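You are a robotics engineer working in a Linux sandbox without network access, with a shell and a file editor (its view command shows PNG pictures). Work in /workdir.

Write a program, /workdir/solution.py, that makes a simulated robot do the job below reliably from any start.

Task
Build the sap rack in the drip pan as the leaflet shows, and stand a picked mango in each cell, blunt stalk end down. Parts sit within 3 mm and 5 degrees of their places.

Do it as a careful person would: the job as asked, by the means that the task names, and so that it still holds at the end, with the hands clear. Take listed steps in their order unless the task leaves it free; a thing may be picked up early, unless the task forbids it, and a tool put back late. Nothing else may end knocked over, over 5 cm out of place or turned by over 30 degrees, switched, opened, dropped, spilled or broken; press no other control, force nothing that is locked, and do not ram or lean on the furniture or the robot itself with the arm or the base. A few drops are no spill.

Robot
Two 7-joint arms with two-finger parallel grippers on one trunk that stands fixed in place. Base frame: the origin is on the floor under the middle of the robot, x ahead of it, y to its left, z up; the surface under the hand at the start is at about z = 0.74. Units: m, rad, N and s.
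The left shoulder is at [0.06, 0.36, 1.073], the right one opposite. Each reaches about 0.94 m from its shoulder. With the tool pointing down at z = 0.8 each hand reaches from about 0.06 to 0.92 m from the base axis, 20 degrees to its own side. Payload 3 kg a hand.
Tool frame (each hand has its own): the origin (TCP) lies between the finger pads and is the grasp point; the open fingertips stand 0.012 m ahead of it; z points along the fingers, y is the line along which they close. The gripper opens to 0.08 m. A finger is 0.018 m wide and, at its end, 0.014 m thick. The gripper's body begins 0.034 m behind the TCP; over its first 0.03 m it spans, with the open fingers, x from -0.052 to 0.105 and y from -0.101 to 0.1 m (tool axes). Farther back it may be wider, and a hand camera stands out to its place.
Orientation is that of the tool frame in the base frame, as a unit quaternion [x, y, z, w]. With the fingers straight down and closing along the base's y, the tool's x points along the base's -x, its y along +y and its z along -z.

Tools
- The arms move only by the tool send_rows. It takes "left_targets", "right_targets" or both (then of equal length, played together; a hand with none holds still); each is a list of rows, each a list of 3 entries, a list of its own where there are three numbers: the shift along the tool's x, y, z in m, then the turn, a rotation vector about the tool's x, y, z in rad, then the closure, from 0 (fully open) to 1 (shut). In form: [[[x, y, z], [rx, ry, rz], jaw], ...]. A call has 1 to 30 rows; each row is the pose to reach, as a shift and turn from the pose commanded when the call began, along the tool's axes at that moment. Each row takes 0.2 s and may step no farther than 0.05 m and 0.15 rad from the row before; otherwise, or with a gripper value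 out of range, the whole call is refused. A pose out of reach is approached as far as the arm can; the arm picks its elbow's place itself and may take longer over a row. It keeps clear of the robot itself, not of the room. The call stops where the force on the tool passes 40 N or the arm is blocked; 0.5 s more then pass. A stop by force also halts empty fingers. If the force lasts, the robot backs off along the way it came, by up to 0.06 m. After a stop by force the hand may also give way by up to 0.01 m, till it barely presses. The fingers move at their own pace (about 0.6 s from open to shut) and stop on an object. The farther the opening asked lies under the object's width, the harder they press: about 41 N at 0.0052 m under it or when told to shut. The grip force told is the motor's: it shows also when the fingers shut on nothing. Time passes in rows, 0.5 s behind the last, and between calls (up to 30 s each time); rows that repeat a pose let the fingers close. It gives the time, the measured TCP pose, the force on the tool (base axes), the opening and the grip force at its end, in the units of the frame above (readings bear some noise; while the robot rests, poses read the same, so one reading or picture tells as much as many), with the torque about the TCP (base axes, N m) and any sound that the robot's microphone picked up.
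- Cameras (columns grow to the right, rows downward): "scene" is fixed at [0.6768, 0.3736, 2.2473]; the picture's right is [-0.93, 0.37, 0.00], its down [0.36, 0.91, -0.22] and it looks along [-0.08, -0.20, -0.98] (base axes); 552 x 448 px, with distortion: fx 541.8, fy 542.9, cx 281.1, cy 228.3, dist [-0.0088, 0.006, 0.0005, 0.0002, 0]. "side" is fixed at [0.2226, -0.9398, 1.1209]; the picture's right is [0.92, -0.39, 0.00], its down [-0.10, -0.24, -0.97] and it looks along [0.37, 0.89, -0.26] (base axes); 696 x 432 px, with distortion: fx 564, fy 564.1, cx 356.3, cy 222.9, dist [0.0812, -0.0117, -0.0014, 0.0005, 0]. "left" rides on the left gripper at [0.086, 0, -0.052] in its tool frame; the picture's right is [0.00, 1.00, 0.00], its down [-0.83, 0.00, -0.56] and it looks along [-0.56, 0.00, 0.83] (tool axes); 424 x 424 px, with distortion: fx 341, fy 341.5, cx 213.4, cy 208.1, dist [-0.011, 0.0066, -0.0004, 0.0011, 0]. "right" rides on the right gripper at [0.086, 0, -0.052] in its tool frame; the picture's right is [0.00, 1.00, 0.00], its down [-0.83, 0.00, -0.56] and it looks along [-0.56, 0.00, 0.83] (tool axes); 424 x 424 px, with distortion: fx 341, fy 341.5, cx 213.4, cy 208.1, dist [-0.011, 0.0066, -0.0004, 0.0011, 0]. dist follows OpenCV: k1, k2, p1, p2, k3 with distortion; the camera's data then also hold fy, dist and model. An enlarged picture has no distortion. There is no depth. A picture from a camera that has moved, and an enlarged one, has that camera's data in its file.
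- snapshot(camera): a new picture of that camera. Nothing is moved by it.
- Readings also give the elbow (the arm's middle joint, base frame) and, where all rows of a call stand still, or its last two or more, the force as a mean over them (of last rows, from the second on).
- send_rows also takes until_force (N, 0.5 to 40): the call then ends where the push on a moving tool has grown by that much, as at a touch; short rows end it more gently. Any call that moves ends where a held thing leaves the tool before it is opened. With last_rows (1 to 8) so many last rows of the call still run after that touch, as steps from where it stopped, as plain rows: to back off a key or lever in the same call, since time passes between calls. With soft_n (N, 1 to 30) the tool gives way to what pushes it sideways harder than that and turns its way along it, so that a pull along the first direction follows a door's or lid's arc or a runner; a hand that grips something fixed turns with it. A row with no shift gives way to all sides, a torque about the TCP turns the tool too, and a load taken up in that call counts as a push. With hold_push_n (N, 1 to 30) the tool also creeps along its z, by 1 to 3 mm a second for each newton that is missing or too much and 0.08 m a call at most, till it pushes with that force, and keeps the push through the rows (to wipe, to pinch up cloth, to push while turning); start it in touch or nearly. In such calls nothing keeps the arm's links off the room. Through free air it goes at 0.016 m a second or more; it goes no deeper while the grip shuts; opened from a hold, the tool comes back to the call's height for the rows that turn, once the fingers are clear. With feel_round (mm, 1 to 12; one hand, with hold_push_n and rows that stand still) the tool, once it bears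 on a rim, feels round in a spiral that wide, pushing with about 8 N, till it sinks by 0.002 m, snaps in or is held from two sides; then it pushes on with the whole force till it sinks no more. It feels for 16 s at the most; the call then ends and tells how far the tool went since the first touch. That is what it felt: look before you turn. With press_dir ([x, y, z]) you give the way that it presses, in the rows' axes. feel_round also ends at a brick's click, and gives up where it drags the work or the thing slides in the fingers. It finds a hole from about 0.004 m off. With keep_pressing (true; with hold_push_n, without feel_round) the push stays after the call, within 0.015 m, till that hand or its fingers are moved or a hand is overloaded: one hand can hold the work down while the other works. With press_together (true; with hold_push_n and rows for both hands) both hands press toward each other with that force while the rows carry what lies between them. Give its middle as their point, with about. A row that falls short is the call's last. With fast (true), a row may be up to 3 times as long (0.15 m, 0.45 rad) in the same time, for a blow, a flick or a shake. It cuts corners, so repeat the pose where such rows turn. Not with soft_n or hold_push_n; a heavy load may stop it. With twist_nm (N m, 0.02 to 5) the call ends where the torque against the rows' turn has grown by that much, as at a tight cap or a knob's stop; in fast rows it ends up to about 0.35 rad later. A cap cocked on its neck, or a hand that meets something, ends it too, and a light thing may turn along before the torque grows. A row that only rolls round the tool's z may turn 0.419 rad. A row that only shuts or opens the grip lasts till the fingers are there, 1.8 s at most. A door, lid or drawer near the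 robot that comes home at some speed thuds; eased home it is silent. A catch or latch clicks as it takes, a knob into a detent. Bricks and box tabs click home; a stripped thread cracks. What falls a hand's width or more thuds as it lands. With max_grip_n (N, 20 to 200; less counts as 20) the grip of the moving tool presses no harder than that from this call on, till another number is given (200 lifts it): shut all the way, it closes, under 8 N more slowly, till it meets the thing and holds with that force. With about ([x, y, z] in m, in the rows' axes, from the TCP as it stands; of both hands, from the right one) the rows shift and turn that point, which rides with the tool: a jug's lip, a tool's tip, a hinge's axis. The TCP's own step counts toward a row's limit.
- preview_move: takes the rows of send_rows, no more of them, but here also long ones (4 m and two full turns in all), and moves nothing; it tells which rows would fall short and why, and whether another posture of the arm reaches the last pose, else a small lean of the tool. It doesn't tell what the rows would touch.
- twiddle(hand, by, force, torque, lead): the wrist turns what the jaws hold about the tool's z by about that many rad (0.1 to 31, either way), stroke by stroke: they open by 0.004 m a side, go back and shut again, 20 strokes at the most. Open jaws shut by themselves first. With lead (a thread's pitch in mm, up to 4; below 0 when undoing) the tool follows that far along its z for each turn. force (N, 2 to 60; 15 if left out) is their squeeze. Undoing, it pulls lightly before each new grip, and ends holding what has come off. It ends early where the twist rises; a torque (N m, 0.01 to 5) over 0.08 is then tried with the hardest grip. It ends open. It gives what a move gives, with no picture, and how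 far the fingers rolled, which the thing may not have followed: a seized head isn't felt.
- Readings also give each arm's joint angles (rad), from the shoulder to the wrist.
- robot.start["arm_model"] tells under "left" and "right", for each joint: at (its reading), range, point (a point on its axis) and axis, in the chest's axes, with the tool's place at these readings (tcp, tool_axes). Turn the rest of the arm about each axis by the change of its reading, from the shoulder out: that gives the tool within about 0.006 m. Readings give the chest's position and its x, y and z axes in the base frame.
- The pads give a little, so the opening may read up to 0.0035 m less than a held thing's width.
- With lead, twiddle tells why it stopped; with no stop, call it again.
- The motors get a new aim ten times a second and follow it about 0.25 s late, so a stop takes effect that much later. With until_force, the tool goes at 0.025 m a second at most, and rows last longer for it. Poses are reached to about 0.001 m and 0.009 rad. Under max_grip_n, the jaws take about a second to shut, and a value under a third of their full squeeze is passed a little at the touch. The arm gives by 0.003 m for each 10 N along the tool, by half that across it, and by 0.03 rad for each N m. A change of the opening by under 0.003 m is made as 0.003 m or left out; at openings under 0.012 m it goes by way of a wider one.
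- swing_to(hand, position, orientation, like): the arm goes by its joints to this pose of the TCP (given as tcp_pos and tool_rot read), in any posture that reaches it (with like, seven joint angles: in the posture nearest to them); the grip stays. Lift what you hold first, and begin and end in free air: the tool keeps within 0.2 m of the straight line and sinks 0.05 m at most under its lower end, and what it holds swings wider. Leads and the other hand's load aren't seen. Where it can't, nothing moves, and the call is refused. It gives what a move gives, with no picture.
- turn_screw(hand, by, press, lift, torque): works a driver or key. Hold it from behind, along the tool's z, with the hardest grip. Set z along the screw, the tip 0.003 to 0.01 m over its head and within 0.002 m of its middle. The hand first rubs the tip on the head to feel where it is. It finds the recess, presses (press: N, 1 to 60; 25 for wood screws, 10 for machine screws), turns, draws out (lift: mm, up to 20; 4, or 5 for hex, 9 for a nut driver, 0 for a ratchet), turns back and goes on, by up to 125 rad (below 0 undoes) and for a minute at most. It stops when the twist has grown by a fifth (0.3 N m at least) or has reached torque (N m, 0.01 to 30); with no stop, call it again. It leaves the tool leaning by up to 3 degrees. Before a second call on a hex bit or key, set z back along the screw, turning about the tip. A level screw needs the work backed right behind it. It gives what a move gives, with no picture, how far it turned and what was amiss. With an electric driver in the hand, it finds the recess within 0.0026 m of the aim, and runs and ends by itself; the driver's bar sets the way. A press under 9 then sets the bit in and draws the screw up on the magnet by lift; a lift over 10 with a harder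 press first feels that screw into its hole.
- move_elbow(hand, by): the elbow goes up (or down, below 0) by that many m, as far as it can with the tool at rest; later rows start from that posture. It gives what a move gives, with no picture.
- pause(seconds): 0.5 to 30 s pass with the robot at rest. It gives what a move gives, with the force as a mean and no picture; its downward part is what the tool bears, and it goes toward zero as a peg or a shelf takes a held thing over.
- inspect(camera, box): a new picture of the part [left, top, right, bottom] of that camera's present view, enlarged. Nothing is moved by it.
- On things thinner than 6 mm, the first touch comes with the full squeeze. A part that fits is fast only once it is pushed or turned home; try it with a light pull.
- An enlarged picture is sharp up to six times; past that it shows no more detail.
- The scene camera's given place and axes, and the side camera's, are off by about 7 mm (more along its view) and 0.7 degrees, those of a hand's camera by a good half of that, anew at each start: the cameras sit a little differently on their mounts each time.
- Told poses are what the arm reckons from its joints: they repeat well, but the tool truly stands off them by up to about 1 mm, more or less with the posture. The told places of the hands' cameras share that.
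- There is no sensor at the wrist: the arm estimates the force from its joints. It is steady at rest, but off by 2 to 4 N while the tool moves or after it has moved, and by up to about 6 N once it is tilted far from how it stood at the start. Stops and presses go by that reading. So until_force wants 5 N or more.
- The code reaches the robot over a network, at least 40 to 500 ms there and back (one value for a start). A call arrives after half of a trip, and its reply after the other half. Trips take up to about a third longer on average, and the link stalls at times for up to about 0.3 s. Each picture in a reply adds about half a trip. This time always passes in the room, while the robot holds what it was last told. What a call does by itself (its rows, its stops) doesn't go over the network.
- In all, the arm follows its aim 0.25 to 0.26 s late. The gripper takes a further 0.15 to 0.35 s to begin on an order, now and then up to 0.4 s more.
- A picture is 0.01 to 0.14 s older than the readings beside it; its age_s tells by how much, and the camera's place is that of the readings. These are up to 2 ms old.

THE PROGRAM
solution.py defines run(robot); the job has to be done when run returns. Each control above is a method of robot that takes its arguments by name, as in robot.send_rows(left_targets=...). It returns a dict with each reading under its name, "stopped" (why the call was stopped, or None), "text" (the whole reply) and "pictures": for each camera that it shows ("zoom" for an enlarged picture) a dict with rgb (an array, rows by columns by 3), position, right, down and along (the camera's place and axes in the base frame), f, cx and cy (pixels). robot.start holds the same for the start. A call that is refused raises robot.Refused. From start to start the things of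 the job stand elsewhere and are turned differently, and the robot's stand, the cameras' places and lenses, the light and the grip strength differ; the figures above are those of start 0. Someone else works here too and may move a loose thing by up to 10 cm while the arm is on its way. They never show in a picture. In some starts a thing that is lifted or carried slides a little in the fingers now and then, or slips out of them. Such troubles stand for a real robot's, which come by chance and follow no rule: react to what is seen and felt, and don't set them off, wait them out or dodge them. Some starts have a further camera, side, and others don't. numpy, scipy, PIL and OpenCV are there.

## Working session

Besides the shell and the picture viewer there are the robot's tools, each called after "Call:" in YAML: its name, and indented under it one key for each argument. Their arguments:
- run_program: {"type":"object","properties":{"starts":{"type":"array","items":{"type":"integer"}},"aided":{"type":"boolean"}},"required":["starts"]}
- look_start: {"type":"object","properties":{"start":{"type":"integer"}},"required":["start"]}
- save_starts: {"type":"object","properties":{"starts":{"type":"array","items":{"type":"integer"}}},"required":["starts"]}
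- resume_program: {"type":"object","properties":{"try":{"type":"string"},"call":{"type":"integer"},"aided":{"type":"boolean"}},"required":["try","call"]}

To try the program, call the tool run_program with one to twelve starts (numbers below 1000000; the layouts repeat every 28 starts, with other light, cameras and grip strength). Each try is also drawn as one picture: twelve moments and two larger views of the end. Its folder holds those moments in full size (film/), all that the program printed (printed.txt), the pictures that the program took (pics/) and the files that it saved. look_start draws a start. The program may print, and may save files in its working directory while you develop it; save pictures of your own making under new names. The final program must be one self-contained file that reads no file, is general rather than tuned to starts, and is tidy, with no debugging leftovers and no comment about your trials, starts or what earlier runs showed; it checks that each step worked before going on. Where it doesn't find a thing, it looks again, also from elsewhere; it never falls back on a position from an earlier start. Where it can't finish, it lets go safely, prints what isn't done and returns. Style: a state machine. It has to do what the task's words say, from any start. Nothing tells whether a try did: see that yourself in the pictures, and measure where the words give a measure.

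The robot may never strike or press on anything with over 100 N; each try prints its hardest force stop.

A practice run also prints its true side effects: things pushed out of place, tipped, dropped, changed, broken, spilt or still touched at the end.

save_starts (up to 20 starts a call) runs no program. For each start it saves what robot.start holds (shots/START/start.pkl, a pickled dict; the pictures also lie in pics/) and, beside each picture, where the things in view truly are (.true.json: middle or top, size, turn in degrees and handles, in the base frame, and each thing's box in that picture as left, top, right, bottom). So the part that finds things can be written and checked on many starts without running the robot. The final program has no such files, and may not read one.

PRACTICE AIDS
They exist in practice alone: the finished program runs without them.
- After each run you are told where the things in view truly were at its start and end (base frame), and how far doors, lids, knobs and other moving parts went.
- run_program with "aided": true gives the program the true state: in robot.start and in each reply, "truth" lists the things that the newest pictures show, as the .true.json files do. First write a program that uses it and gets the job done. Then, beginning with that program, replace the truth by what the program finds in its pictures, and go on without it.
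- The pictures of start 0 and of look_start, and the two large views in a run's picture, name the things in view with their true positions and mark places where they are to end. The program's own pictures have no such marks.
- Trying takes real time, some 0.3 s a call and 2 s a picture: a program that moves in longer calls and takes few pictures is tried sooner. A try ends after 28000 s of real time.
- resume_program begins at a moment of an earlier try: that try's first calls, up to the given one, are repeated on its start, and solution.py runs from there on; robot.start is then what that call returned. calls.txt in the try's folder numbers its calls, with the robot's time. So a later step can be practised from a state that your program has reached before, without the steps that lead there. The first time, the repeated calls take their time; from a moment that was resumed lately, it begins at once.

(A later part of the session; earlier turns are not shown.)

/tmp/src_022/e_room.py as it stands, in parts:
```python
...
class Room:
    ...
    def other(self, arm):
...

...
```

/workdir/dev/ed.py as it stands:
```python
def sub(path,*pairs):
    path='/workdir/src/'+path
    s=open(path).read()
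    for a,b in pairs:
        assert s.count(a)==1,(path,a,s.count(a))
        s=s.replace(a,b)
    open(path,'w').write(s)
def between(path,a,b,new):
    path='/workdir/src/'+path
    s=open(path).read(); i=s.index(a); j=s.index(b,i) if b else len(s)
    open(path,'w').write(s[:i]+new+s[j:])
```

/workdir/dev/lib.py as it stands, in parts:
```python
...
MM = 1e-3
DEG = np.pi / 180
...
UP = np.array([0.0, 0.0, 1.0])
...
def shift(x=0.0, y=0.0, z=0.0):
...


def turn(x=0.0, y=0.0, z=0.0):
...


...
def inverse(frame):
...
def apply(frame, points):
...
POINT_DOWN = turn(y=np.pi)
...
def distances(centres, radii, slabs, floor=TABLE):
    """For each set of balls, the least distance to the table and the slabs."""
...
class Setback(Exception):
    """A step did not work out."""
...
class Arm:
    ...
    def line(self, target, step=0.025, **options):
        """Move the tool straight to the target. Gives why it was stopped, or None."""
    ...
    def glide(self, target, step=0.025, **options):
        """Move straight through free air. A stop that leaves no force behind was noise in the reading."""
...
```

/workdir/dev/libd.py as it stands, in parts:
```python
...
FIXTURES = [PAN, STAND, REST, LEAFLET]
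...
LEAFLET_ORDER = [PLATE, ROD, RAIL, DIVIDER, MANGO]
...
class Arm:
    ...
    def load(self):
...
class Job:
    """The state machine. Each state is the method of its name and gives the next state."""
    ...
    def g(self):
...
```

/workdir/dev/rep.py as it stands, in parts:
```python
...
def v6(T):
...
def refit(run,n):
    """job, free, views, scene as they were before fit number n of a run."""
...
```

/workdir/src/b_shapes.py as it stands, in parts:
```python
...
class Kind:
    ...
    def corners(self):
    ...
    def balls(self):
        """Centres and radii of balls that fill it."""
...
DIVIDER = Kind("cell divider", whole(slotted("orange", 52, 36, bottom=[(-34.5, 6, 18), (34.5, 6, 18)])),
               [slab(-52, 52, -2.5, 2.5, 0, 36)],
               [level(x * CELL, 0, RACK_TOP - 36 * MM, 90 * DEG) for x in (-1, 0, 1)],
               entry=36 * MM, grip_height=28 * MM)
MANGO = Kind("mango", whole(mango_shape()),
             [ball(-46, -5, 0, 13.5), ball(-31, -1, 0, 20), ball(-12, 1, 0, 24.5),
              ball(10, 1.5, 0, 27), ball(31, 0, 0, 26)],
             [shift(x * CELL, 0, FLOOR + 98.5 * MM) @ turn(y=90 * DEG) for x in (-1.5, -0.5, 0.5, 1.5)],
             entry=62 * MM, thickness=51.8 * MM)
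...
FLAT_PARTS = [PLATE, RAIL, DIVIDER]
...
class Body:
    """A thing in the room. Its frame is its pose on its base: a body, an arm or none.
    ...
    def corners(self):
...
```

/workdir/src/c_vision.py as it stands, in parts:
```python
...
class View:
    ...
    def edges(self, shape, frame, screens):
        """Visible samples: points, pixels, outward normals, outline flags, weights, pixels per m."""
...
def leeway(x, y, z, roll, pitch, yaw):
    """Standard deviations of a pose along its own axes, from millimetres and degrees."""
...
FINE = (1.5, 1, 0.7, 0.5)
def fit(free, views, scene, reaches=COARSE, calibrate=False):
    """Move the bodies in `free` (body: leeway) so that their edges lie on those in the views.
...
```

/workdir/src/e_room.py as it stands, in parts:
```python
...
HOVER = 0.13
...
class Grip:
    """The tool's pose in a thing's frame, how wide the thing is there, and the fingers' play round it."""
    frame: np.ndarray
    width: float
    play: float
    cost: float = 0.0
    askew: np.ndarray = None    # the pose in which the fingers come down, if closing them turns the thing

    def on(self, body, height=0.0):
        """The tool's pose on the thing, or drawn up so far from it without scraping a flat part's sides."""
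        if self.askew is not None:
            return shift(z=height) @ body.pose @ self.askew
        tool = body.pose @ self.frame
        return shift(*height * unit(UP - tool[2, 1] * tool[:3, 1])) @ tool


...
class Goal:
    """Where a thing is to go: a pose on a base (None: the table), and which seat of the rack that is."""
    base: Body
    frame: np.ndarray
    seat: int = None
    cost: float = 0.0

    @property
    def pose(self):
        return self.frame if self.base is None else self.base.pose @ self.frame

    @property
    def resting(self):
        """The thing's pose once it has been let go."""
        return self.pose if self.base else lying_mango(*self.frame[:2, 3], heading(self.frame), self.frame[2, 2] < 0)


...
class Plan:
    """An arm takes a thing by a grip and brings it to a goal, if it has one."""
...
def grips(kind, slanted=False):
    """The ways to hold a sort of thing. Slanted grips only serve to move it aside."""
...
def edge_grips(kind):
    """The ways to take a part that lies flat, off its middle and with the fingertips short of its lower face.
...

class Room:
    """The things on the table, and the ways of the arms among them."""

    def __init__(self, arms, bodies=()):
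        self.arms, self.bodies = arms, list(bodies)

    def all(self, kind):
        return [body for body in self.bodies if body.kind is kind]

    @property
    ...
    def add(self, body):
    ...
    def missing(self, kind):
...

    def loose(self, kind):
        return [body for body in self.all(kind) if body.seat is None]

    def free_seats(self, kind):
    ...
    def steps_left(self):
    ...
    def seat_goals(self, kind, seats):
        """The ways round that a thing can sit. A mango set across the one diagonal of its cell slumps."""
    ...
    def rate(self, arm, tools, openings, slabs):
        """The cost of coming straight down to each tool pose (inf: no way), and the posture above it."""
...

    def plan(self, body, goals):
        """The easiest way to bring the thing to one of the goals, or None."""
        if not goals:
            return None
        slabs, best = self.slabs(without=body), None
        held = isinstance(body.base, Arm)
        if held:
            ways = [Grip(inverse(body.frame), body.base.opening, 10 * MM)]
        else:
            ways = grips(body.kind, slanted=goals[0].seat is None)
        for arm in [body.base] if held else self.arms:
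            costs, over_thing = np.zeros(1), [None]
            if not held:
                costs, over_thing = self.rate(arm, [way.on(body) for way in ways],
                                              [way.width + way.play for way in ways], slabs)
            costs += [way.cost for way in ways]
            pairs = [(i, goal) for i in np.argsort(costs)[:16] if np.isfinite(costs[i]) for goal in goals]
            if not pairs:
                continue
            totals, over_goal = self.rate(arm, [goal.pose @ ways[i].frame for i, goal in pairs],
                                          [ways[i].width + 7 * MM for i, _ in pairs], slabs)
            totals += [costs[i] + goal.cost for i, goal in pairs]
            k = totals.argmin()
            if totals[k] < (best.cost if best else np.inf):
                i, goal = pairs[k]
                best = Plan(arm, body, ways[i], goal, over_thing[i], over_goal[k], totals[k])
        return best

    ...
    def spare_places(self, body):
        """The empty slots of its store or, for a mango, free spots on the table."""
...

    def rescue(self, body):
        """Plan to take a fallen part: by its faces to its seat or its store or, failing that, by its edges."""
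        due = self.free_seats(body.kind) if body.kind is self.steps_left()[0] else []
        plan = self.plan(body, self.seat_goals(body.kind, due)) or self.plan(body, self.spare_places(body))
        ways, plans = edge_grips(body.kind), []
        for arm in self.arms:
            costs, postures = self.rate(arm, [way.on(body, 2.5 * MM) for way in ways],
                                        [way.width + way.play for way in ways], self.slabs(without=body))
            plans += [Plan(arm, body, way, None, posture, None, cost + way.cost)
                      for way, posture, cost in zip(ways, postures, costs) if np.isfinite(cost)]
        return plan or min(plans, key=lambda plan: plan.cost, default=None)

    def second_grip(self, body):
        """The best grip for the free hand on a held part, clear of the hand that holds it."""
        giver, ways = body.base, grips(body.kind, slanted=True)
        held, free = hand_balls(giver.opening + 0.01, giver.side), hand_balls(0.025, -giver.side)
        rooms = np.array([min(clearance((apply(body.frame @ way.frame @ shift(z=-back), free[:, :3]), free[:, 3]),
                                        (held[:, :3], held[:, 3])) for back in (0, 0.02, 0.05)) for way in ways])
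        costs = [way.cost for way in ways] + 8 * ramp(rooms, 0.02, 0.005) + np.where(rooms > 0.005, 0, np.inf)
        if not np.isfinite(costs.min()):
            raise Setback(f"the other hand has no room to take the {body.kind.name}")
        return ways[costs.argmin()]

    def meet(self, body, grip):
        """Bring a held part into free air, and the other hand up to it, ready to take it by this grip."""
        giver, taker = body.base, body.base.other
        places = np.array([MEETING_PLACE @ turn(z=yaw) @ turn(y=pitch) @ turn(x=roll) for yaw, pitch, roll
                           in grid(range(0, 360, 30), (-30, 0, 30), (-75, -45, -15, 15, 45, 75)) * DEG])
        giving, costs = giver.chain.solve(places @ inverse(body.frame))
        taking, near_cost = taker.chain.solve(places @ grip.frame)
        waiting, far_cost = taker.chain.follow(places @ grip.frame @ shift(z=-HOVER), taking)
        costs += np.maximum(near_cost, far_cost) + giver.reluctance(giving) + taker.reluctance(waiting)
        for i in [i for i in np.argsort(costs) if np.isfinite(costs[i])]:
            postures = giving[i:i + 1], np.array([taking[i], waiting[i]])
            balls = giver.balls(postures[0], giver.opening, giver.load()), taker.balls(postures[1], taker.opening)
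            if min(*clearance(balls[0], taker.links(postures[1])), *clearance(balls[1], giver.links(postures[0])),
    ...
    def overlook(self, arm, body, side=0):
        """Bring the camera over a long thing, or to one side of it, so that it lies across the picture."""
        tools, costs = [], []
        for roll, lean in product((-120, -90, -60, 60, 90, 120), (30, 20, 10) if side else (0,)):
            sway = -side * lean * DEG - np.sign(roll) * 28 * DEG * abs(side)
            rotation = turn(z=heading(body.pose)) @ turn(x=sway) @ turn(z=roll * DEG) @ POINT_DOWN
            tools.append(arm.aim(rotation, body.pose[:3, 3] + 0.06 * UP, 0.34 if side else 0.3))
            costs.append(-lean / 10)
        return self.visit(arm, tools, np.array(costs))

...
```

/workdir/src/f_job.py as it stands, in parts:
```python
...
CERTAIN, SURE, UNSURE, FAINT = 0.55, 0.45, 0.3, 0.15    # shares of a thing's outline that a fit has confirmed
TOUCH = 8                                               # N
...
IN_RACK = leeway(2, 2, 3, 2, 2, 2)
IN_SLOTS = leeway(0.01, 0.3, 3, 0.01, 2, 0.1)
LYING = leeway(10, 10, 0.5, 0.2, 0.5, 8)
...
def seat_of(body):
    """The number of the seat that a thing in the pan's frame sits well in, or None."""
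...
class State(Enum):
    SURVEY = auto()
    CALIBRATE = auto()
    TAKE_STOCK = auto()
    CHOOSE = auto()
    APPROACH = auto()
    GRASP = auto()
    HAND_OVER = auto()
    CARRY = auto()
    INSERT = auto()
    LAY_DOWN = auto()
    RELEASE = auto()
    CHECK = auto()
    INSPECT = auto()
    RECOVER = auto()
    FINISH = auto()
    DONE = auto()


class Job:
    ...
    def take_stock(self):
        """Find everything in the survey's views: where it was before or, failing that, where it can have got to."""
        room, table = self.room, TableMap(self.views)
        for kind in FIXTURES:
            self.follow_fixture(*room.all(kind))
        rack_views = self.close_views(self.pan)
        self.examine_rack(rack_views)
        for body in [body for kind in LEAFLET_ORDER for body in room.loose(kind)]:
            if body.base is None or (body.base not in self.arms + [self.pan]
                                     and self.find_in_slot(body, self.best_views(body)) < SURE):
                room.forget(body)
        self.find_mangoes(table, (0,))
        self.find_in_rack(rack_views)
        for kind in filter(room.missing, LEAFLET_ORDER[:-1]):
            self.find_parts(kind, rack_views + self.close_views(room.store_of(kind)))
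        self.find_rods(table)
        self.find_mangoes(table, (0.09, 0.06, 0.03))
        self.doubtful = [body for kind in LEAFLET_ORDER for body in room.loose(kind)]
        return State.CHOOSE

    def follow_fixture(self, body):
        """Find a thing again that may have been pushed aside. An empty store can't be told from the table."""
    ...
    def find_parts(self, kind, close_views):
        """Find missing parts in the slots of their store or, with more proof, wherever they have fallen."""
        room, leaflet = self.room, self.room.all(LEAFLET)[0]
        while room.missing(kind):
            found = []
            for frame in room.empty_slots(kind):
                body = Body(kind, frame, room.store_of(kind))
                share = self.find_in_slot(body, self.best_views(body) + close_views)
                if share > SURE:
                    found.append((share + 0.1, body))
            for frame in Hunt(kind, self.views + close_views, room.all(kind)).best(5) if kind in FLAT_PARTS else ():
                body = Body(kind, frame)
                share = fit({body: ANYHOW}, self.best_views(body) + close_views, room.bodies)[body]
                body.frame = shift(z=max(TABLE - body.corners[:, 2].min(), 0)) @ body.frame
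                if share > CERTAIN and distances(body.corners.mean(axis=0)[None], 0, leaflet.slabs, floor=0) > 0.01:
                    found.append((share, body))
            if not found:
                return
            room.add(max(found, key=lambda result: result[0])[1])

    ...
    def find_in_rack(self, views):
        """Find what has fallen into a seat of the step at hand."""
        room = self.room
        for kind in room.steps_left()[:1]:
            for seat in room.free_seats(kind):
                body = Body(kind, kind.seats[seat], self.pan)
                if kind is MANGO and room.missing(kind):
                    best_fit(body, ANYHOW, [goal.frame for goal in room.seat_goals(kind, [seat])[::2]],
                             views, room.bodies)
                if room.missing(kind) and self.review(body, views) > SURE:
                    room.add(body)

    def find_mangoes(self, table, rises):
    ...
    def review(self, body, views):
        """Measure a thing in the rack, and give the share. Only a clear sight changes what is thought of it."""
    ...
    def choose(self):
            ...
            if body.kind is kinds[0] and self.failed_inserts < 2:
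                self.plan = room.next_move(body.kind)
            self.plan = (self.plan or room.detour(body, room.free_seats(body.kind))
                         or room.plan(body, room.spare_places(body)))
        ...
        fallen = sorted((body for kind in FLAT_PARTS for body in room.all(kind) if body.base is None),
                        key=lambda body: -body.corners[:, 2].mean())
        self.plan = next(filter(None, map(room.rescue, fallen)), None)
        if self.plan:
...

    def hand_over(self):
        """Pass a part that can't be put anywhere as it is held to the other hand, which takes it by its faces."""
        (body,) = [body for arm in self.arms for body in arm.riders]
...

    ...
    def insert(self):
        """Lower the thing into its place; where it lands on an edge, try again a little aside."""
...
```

View /tmp/a.png

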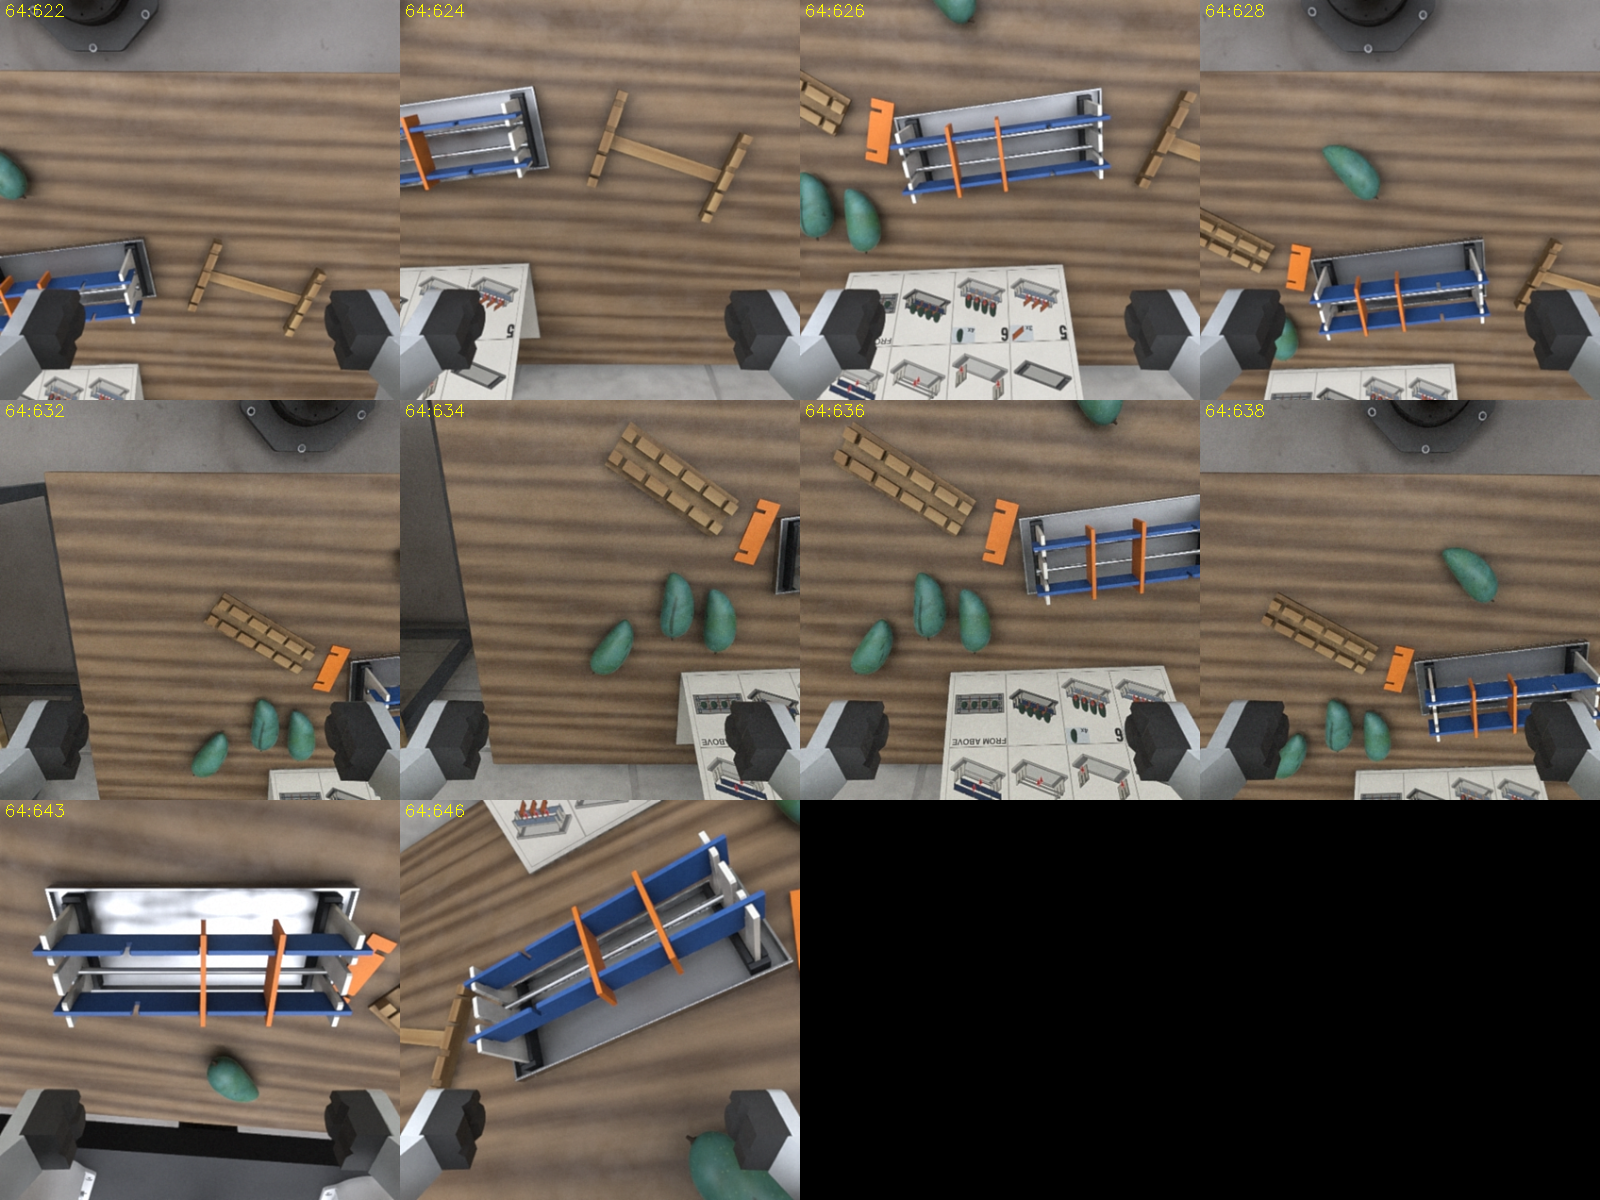

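```bash
cd /workdir; cp -r src /tmp/src_034; cd dev; python3 - <<'E'
from ed import *
sub('f_job.py',
('''IN_SLOTS = ''','''IN_PLACE = leeway(0.7, 0.7, 0.7, 0.5, 0.5, 0.5)
IN_SLOTS = '''),
('''    HAND_OVER = auto()
''','''    DRAG = auto()
    HAND_OVER = auto()
'''),
('''        if share > SURE:
            body.seat = seat_of(body)
        else:
            body.frame = before
        if body.seat is not None and body.kind is not MANGO:
            body.frame = body.kind.seats[body.seat]
        return share
''','''        if share <= SURE:
            body.frame = before
        elif body.seat is None or body.kind not in FLAT_PARTS or self.has_moved(body, before, views):
            body.seat = seat_of(body)
        if body.seat is not None and body.kind is not MANGO:
            body.frame = body.kind.seats[body.seat]
        return share

    def has_moved(self, body, before, views):
        """Whether a part's new frame fits clearly better than its old one. Seen edge on, it fits anywhere."""
        others = [other for other in self.room.bodies if other is not body]
        old, new = (fit({probe: IN_PLACE}, views, others, FINE)[probe]
                    for probe in (Body(body.kind, frame, body.base) for frame in (before, body.frame)))
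        return new > old + 0.08
'''),
('''                if room.missing(kind) and self.review(body, views) > SURE:
                    room.add(body)
''','''                if room.missing(kind) and self.review(body, views) > SURE and room.is_new(body):
                    room.add(body)
'''),
('''                return State.CHOOSE
        return State.GRASP
''','''                return State.CHOOSE
        return State.GRASP if grip.width else State.DRAG
'''),
('''    def hand_over(self):
''','''    def drag(self):
        """Press the shut fingertips on a fallen part, draw it out into the open and look where it has got to."""
        arm, body, grip = self.plan.arm, self.plan.body, self.plan.grip
        arm.glide(grip.on(body, 0.02))
        if not arm.line(grip.on(body, -0.01), 2.5 * MM, until_force=TOUCH):
            raise Setback(f"the fingertips did not meet the {body.kind.name}")
        arm.line(self.plan.goal.pose @ inverse(body.pose) @ arm.pose, 4 * MM, hold_push_n=TOUCH)
        arm.glide(shift(z=HOVER) @ arm.pose)
        return State.SURVEY

    def hand_over(self):
'''))
sub('e_room.py',
('''    def loose(self, kind):''','''    def is_new(self, body):
        """Whether it is not just a known thing seen once more."""
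        return all(np.linalg.norm(body.middle - other.middle) > 0.015 for other in self.all(body.kind))

    def loose(self, kind):'''),
('''    def plan(self, body, goals):
''','''    def plan(self, body, goals, ways=None):
'''),
('''        else:
            ways = grips(body.kind, slanted=goals[0].seat is None)
''','''        ways = ways or grips(body.kind, slanted=goals[0].seat is None)
'''),
('''            costs.append(-lean / 10)
''','''            costs.append(abs(side) * (abs(roll) == 90) - lean / 10)
'''),
('''    """The tool's pose in a thing's frame, how wide the thing is there, and the fingers' play round it."""''',
 '''    """The tool's pose in a thing's frame, the width between the fingers (0: shut), and their play round it."""'''))
between('e_room.py','    def rescue(self, body):','    def second_grip(self, body):','''    def rescue(self, body):
        """Plan to bring a fallen part to its seat or its store; failing that, to get it off the table at all."""
        due = self.free_seats(body.kind) if body.kind is self.steps_left()[0] else []
        return (self.plan(body, self.seat_goals(body.kind, due)) or self.plan(body, self.spare_places(body))
                or self.pick_by_edges(body, self.slabs(without=body)) or self.drag_clear(body))

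    def pick_by_edges(self, body, slabs):
        ways, plans = edge_grips(body.kind), []
        for arm in self.arms:
            costs, postures = self.rate(arm, [way.on(body, 2.5 * MM) for way in ways],
                                        [way.width + way.play for way in ways], slabs)
            plans += [Plan(arm, body, way, None, posture, None, cost + way.cost)
                      for way, posture, cost in zip(ways, postures, costs) if np.isfinite(cost)]
        return min(plans, key=lambda plan: plan.cost, default=None)

    def drag_clear(self, body):
        """Plan to draw a part that lies about flat to a place where the fingers can get at its edges."""
        normal = body.pose[:3, 1] * np.sign(body.pose[2, 1])
        if normal[2] < np.cos(40 * DEG):
            return None
        foot = (*body.middle[:2], body.corners[:, 2].min() + body.kind.thickness / 2)
        flat = shift(*foot) @ turn(*np.cross(normal, UP)) @ shift(*-body.middle) @ body.pose
        slabs, centres, goals = self.slabs(without=body), apply(body.pose, body.kind.balls[:, :3]), []
        for length, bearing in product((0.03, 0.06, 0.09), np.arange(0, 360, 30) * DEG):
            way = length * np.array([np.cos(bearing), np.sin(bearing), 0])
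            room = distances(centres + np.linspace(0 * way, way, 20)[:, None], 0, slabs, floor=0)
            onward = (room.min() > min(room[0], 4 * MM) - 2 * MM
                      and self.pick_by_edges(Body(body.kind, shift(*way) @ flat), slabs))
            if onward:
                goals.append(Goal(None, shift(*way) @ body.pose, cost=onward.cost + 20 * length))
        tips = inverse(body.pose) @ shift(*body.middle + 15 * MM * UP)
        return self.plan(body, goals, [Grip(tips @ turn(z=yaw * DEG) @ turn(y=lean * DEG) @ POINT_DOWN, 0, 0, lean / 10)
                                       for yaw, lean in product(range(0, 360, 30), (0, 15))])

''')
sub('b_shapes.py',('''    @property
    def slabs(self):
        return [(self.pose''','''    @property
    def middle(self):
        return apply(self.pose, self.kind.corners.mean(axis=0))

    @property
    def slabs(self):
        return [(self.pose'''))
sub('f_job.py',('distances(body.corners.mean(axis=0)[None], 0, leaflet.slabs','distances(body.middle[None], 0, leaflet.slabs'),
('key=lambda body: -body.corners[:, 2].mean())','key=lambda body: -body.middle[2])'))
E
cd ..; ./build.sh debug; cat > dev/t2.py <<'E'
import sys,time; sys.path.insert(0,'/workdir/dev')
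from rep import *
job,free,views,B=refit('034_start64',397); room=job.room
b=[b for b in room.all(DIVIDER) if b.base is None][0]
t=time.time(); p=room.rescue(b); print(time.time()-t, p.arm.name,p.cost,p.grip.width,(p.goal.pose-b.pose)[:3,3]/MM, v6(p.grip.on(b)))
E
python3 dev/t2.py; grep -n "^5[0-9][0-9]\|^ *5[0-9][0-9]" runs/034_start64/calls.txt | sed -n 70,90p | cut -c1-100
```

```text
569:569 923.8 s swing_to
570:570 923.9 s inspect
571:571 924.1 s inspect
572:572 926.6 s send_rows
573:573 926.8 s inspect
574:574 927.0 s inspect
575:575 928.8 s send_rows
576:576 929.6 s send_rows
577:577 930.4 s send_rows
578:578 934.5 s send_rows
579:579 935.9 s send_rows
580:580 938.3 s send_rows
581:581 939.7 s send_rows
582:582 939.8 s inspect
583:583 940.0 s inspect
584:584 943.0 s swing_to
585:585 944.6 s swing_to
586:586 944.8 s inspect
587:587 950.2 s swing_to
588:588 951.2 s send_rows
589:589 953.3 s swing_toTraceback (most recent call last):
  File "/workdir/dev/t2.py", line 5, in <module>
    t=time.time(); p=room.rescue(b); print(time.time()-t, p.arm.name,p.cost,p.grip.width,(p.goal.pose-b.pose)[:3,3]/MM, v6(p.grip.on(b)))
                                                          ^^^^^
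AttributeError: 'NoneType' object has no attribute 'arm'
```

```bash
cd /workdir; cat > dev/t2.py <<'E'
import sys,time; sys.path.insert(0,'/workdir/dev')
from rep import *
job,free,views,B=refit('034_start64',397); room=job.room
b=[b for b in room.all(DIVIDER) if b.base is None][0]
op=room.plan
def pl(body,goals,ways=None):
    if ways:
        print([((g.pose-b.pose)[:2,3]/MM,round(g.cost,1)) for g in goals])
        for arm in job.arms: print(room.rate(arm,[w.on(b) for w in ways],[0]*len(ways),room.slabs(without=b))[0])
    return op(body,goals,ways)
room.plan=pl
t=time.time(); p=room.rescue(b); print(time.time()-t)
print(p.arm.name,p.cost,p.grip.width,(p.goal.pose-b.pose)[:3,3]/MM, v6(p.grip.on(b)))
E
python3 dev/t2.py
```

```text
[(array([-30.,   0.]), np.float64(1.3)), (array([-25.98, -15.  ]), np.float64(1.3)), (array([ 15.  , -25.98]), np.float64(2.5)), (array([-60.,   0.]), np.float64(2.1)), (array([ 51.96, -30.  ]), np.float64(3.6)), (array([-90.,   0.]), np.float64(2.7))]
[inf inf inf inf inf inf inf inf inf inf inf inf inf inf inf inf inf inf inf inf inf inf inf inf]
[inf inf inf inf inf inf inf inf inf inf inf inf inf inf inf inf inf inf inf inf inf inf inf inf]
1.0340123176574707Traceback (most recent call last):
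  File "/workdir/dev/t2.py", line 13, in <module>
    print(p.arm.name,p.cost,p.grip.width,(p.goal.pose-b.pose)[:3,3]/MM, v6(p.grip.on(b)))
          ^^^^^
AttributeError: 'NoneType' object has no attribute 'arm'
```

```bash
cd /workdir/dev; python3 - <<'E'
from ed import *
sub('e_room.py',
('''        tips = inverse(body.pose) @ shift(*body.middle + 15 * MM * UP)
        return self.plan(body, goals, [Grip(tips @ turn(z=yaw * DEG) @ turn(y=lean * DEG) @ POINT_DOWN, 0, 0, lean / 10)
                                       for yaw, lean in product(range(0, 360, 30), (0, 15))])
''','''        return self.plan(body, goals, presses(body))
'''),
('''class Room:
''','''def presses(body):
    """The ways to set the shut fingertips on a part that lies about flat."""
    return [Grip(inverse(body.pose) @ shift(*body.middle + x * MM * body.pose[:3, 0] + 16 * MM * UP) @ turn(z=yaw * DEG)
                 @ turn(y=lean * DEG) @ POINT_DOWN, 0, 0, (abs(x) + abs(lean)) / 15)
            for x, yaw, lean in product((0, -42, 42), range(0, 360, 30), (0, -20, 20))]


class Room:
'''))
E
cd ..; ./build.sh debug; python3 dev/t2.py | tail -3
```

```text
 0.83 3.27  inf  inf  inf  inf 3.16  inf  inf  inf  inf  inf  inf  inf  inf  inf  inf  inf  inf  inf  inf  inf  inf  inf  inf  inf  inf  inf  inf  inf]
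1.4049394130706787
right 3.225450875872332 0 [-25.98 -15.     0.  ] [ 642.11  -94.11  758.56 -145.57   84.04   25.67]
```

```bash
cd /workdir; cat > dev/res.py <<'E'


# ---- practice only: go on from the state before fit RES_FIT of run RES_RUN
_run0 = run
def run(robot):
    st, _ = _pickle.load(open(f'/workdir/runs/{RES_RUN}/log.pkl', 'rb')); F = _pickle.load(open(f'/workdir/runs/{RES_RUN}/fits.pkl', 'rb'))[RES_FIT]
    now = robot.start; robot.start = {**st, **{k: v for k, v in now.items() if k != 'pictures'}}
    K = {k.name: k for k in LEAFLET_ORDER + FIXTURES}
    init = Job.__init__
    def _init(self, robot):
        init(self, robot); arms = {a.name: a for a in self.arms}
        for a in self.arms: a.mount, a.cast = F['arms'][a.name]
        B = [Body(K[k], f) for k, f, _, _ in F['bodies']]
        for b, (_, _, base, seat) in zip(B, F['bodies']):
            b.seat = seat
            if base is not None: b.base = arms[base] if isinstance(base, str) else B[base]; b.base.riders.append(b)
        self.room.bodies = B; self.calibrated = True
    Job.__init__ = _init
    _run0(robot)
E
(cat dev/libd.py dev/res.py; echo "RES_RUN='034_start64'; RES_FIT=397") > solution.py
```

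```text
(no output)
```

Call:
resume_program:
  try: "034_start64"
  call: 585
  aided: true

```text
start 64: the program ran to its end; ended at 1534 s after 351 calls; force stops 0; side effects: none; picture: runs/035_start64/film.png
truly, at the start (base frame, m): drip pan middle [0.66, 0.108, 0.753], turned -82.0 degrees; end plate middle [0.542, -0.276, 0.795], turned -32.0 degrees; end plate middle [0.52, -0.311, 0.795], turned -32.0 degrees; cell divider middle [0.609, -0.169, 0.766], turned -32.0 degrees; cell divider middle [0.587, -0.205, 0.766], turned -32.0 degrees; cell divider middle [0.565, -0.24, 0.766], turned -32.0 degrees; bearer rod middle [0.629, 0.499, 0.761], turned -108.0 degrees; side rail middle [0.709, 0.473, 0.766], turned -108.0 degrees; bearer rod middle [0.669, 0.486, 0.761], turned -108.0 degrees; side rail middle [0.749, 0.46, 0.766], turned -108.0 degrees; picked mango middle [0.795, -0.14, 0.763], turned 6.0 degrees; picked mango middle [0.766, -0.218, 0.763], turned 0.0 degrees; picked mango middle [0.854, -0.327, 0.763], turned -32.0 degrees; picked mango middle [0.83, 0.033, 0.763], turned -109.0 degrees; plate stand middle [0.565, -0.24, 0.75], turned -122.0 degrees; rail rest middle [0.689, 0.479, 0.751], turned -108.0 degrees
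truly, at the end (base frame, m): drip pan middle [0.66, 0.108, 0.753], turned -82.0 degrees; end plate middle [0.64, 0.245, 0.792], turned 8.0 degrees; end plate middle [0.678, -0.029, 0.792], turned 8.0 degrees; cell divider middle [0.65, 0.176, 0.822], turned 8.0 degrees; cell divider middle [0.659, 0.107, 0.821], turned -172.0 degrees; cell divider middle [0.669, 0.039, 0.821], turned 8.0 degrees; bearer rod middle [0.677, 0.11, 0.784], turned -82.0 degrees; side rail middle [0.694, 0.112, 0.821], turned -82.0 degrees; bearer rod middle [0.642, 0.105, 0.784], turned -82.0 degrees; side rail middle [0.625, 0.103, 0.821], turned -82.0 degrees; picked mango middle [0.675, 0.004, 0.84], turned 3.0 degrees; picked mango middle [0.645, 0.205, 0.838], turned 96.0 degrees; picked mango middle [0.666, 0.072, 0.839], turned -4.0 degrees; picked mango middle [0.656, 0.14, 0.839], turned -9.0 degrees
The rack is built and the mangoes stand in it.
```

```bash
cd /workdir; grep -n "== \|NOTE\|SETBACK\|plan \|stopped" runs/035_start64/debug.txt | cut -c1-150 | head -32; grep -A9 "== drag" runs/035_start64/debug.txt | cut -c1-150; grep "cell divider None" runs/035_start64/debug.txt
```

```text
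1:[0] == survey cpu 1s real 263s
4:[20] == take_stock cpu 2s real 272s
87:[35] == choose cpu 20s real 298s
88:[35] plan right cell divider seat None cost 3.2 lean 14 x 0 camx -0.7 az -156 [ 0.17  0.47  0.19  1.93  0.35  0.85 -1.99]
89:[35] == approach cpu 22s real 299s
93:[41] == drag cpu 22s real 303s
94:[43] stopped: stopped in row 11 (right hand): the force on the tool changed by as much as was asked; the commanded pose now 
96:[46] == survey cpu 22s real 306s
99:[66] == take_stock cpu 23s real 316s
181:[81] == choose cpu 44s real 344s
182:[81] NOTE rescue left cell divider cost 0.7
183:[81] == approach cpu 45s real 345s
187:[90] == grasp cpu 45s real 351s
191:[100] == hand_over cpu 45s real 354s
199:[117] == choose cpu 46s real 364s
200:[117] plan right cell divider seat None cost 0.2 lean 0 x 0 camx 1.0 az 90 [-0.04  0.03  0.15  2.52 -0.01  0.59 -2.47]
201:[117] == carry cpu 46s real 365s
204:[126] == insert cpu 47s real 371s
207:[133] == release cpu 47s real 375s
210:[136] == choose cpu 47s real 376s
211:[136] plan right cell divider seat 2 cost 2.2 lean -12 x 0 camx -1.0 az 180 [ 0.7   0.84  0.1   1.13 -0.23  1.01 -2.41]
212:[136] == approach cpu 51s real 380s
218:[145] == grasp cpu 51s real 384s
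222:[152] == carry cpu 51s real 386s
226:[160] == insert cpu 52s real 393s
230:[167] == release cpu 52s real 398s
233:[170] == check cpu 52s real 399s
238:[177] == choose cpu 54s real 403s
239:[177] plan right mango seat 3 cost 4.7 lean 20 x -19 camx -0.9 az 180 [ 0.91  0.72 -0.08  1.46 -1.72  0.68 -1.12]
240:[177] == approach cpu 62s real 411s
246:[183] == grasp cpu 62s real 415s
250:[193] == carry cpu 62s real 418s
[41] == drag cpu 22s real 303s
[43] stopped: stopped in row 11 (right hand): the force on the tool changed by as much as was asked; the commanded pose now 
[43] right at [643.2 -94.3 759.6] F [ 0.3  2.  -0.7] w 0.0 g 28.6
[46] == survey cpu 22s real 306s
[48] left at [ 301.   579.7 1180.1] F [ 0.1 -0.5  0.5] w 0.08 g 0.1
[58] right at [ 299.9 -580.1 1180. ] F [2.2 0.3 0.3] w 0.08 g 0.1
[66] == take_stock cpu 23s real 316s
[66] fit66 drip pan share 0.76 moved [-0.36  0.99 -0.02 -0.03  0.01 -0.08] at [658.67 107.72 739.91] 97.9
[66] fit67 drip pan share 0.22 moved [ 0.56  0.91 -0.11 -0.03  0.04 -0.06] at [659.45 102.71 739.79] 97.9
[66] fit68 drip pan share 0.21 moved [-0.64  0.85 -0.19 -0.03  0.04 -0.11] at [658.   113.4  739.77] 97.9
[35]    cell divider None [ 638.14 -111.93  742.68] 165.7 up 0.0
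[81]    cell divider None [ 612.54 -125.85  742.64] 165.5 up -0.0
```

```bash
cd /workdir; (cat dev/libd.py dev/sab.py; echo "SAB_KINDS=[ROD,MANGO]; SAB_MODES=['store','way','way','goal']; SAB_SEED=1") > solution.py
```

```text
(no output)
```

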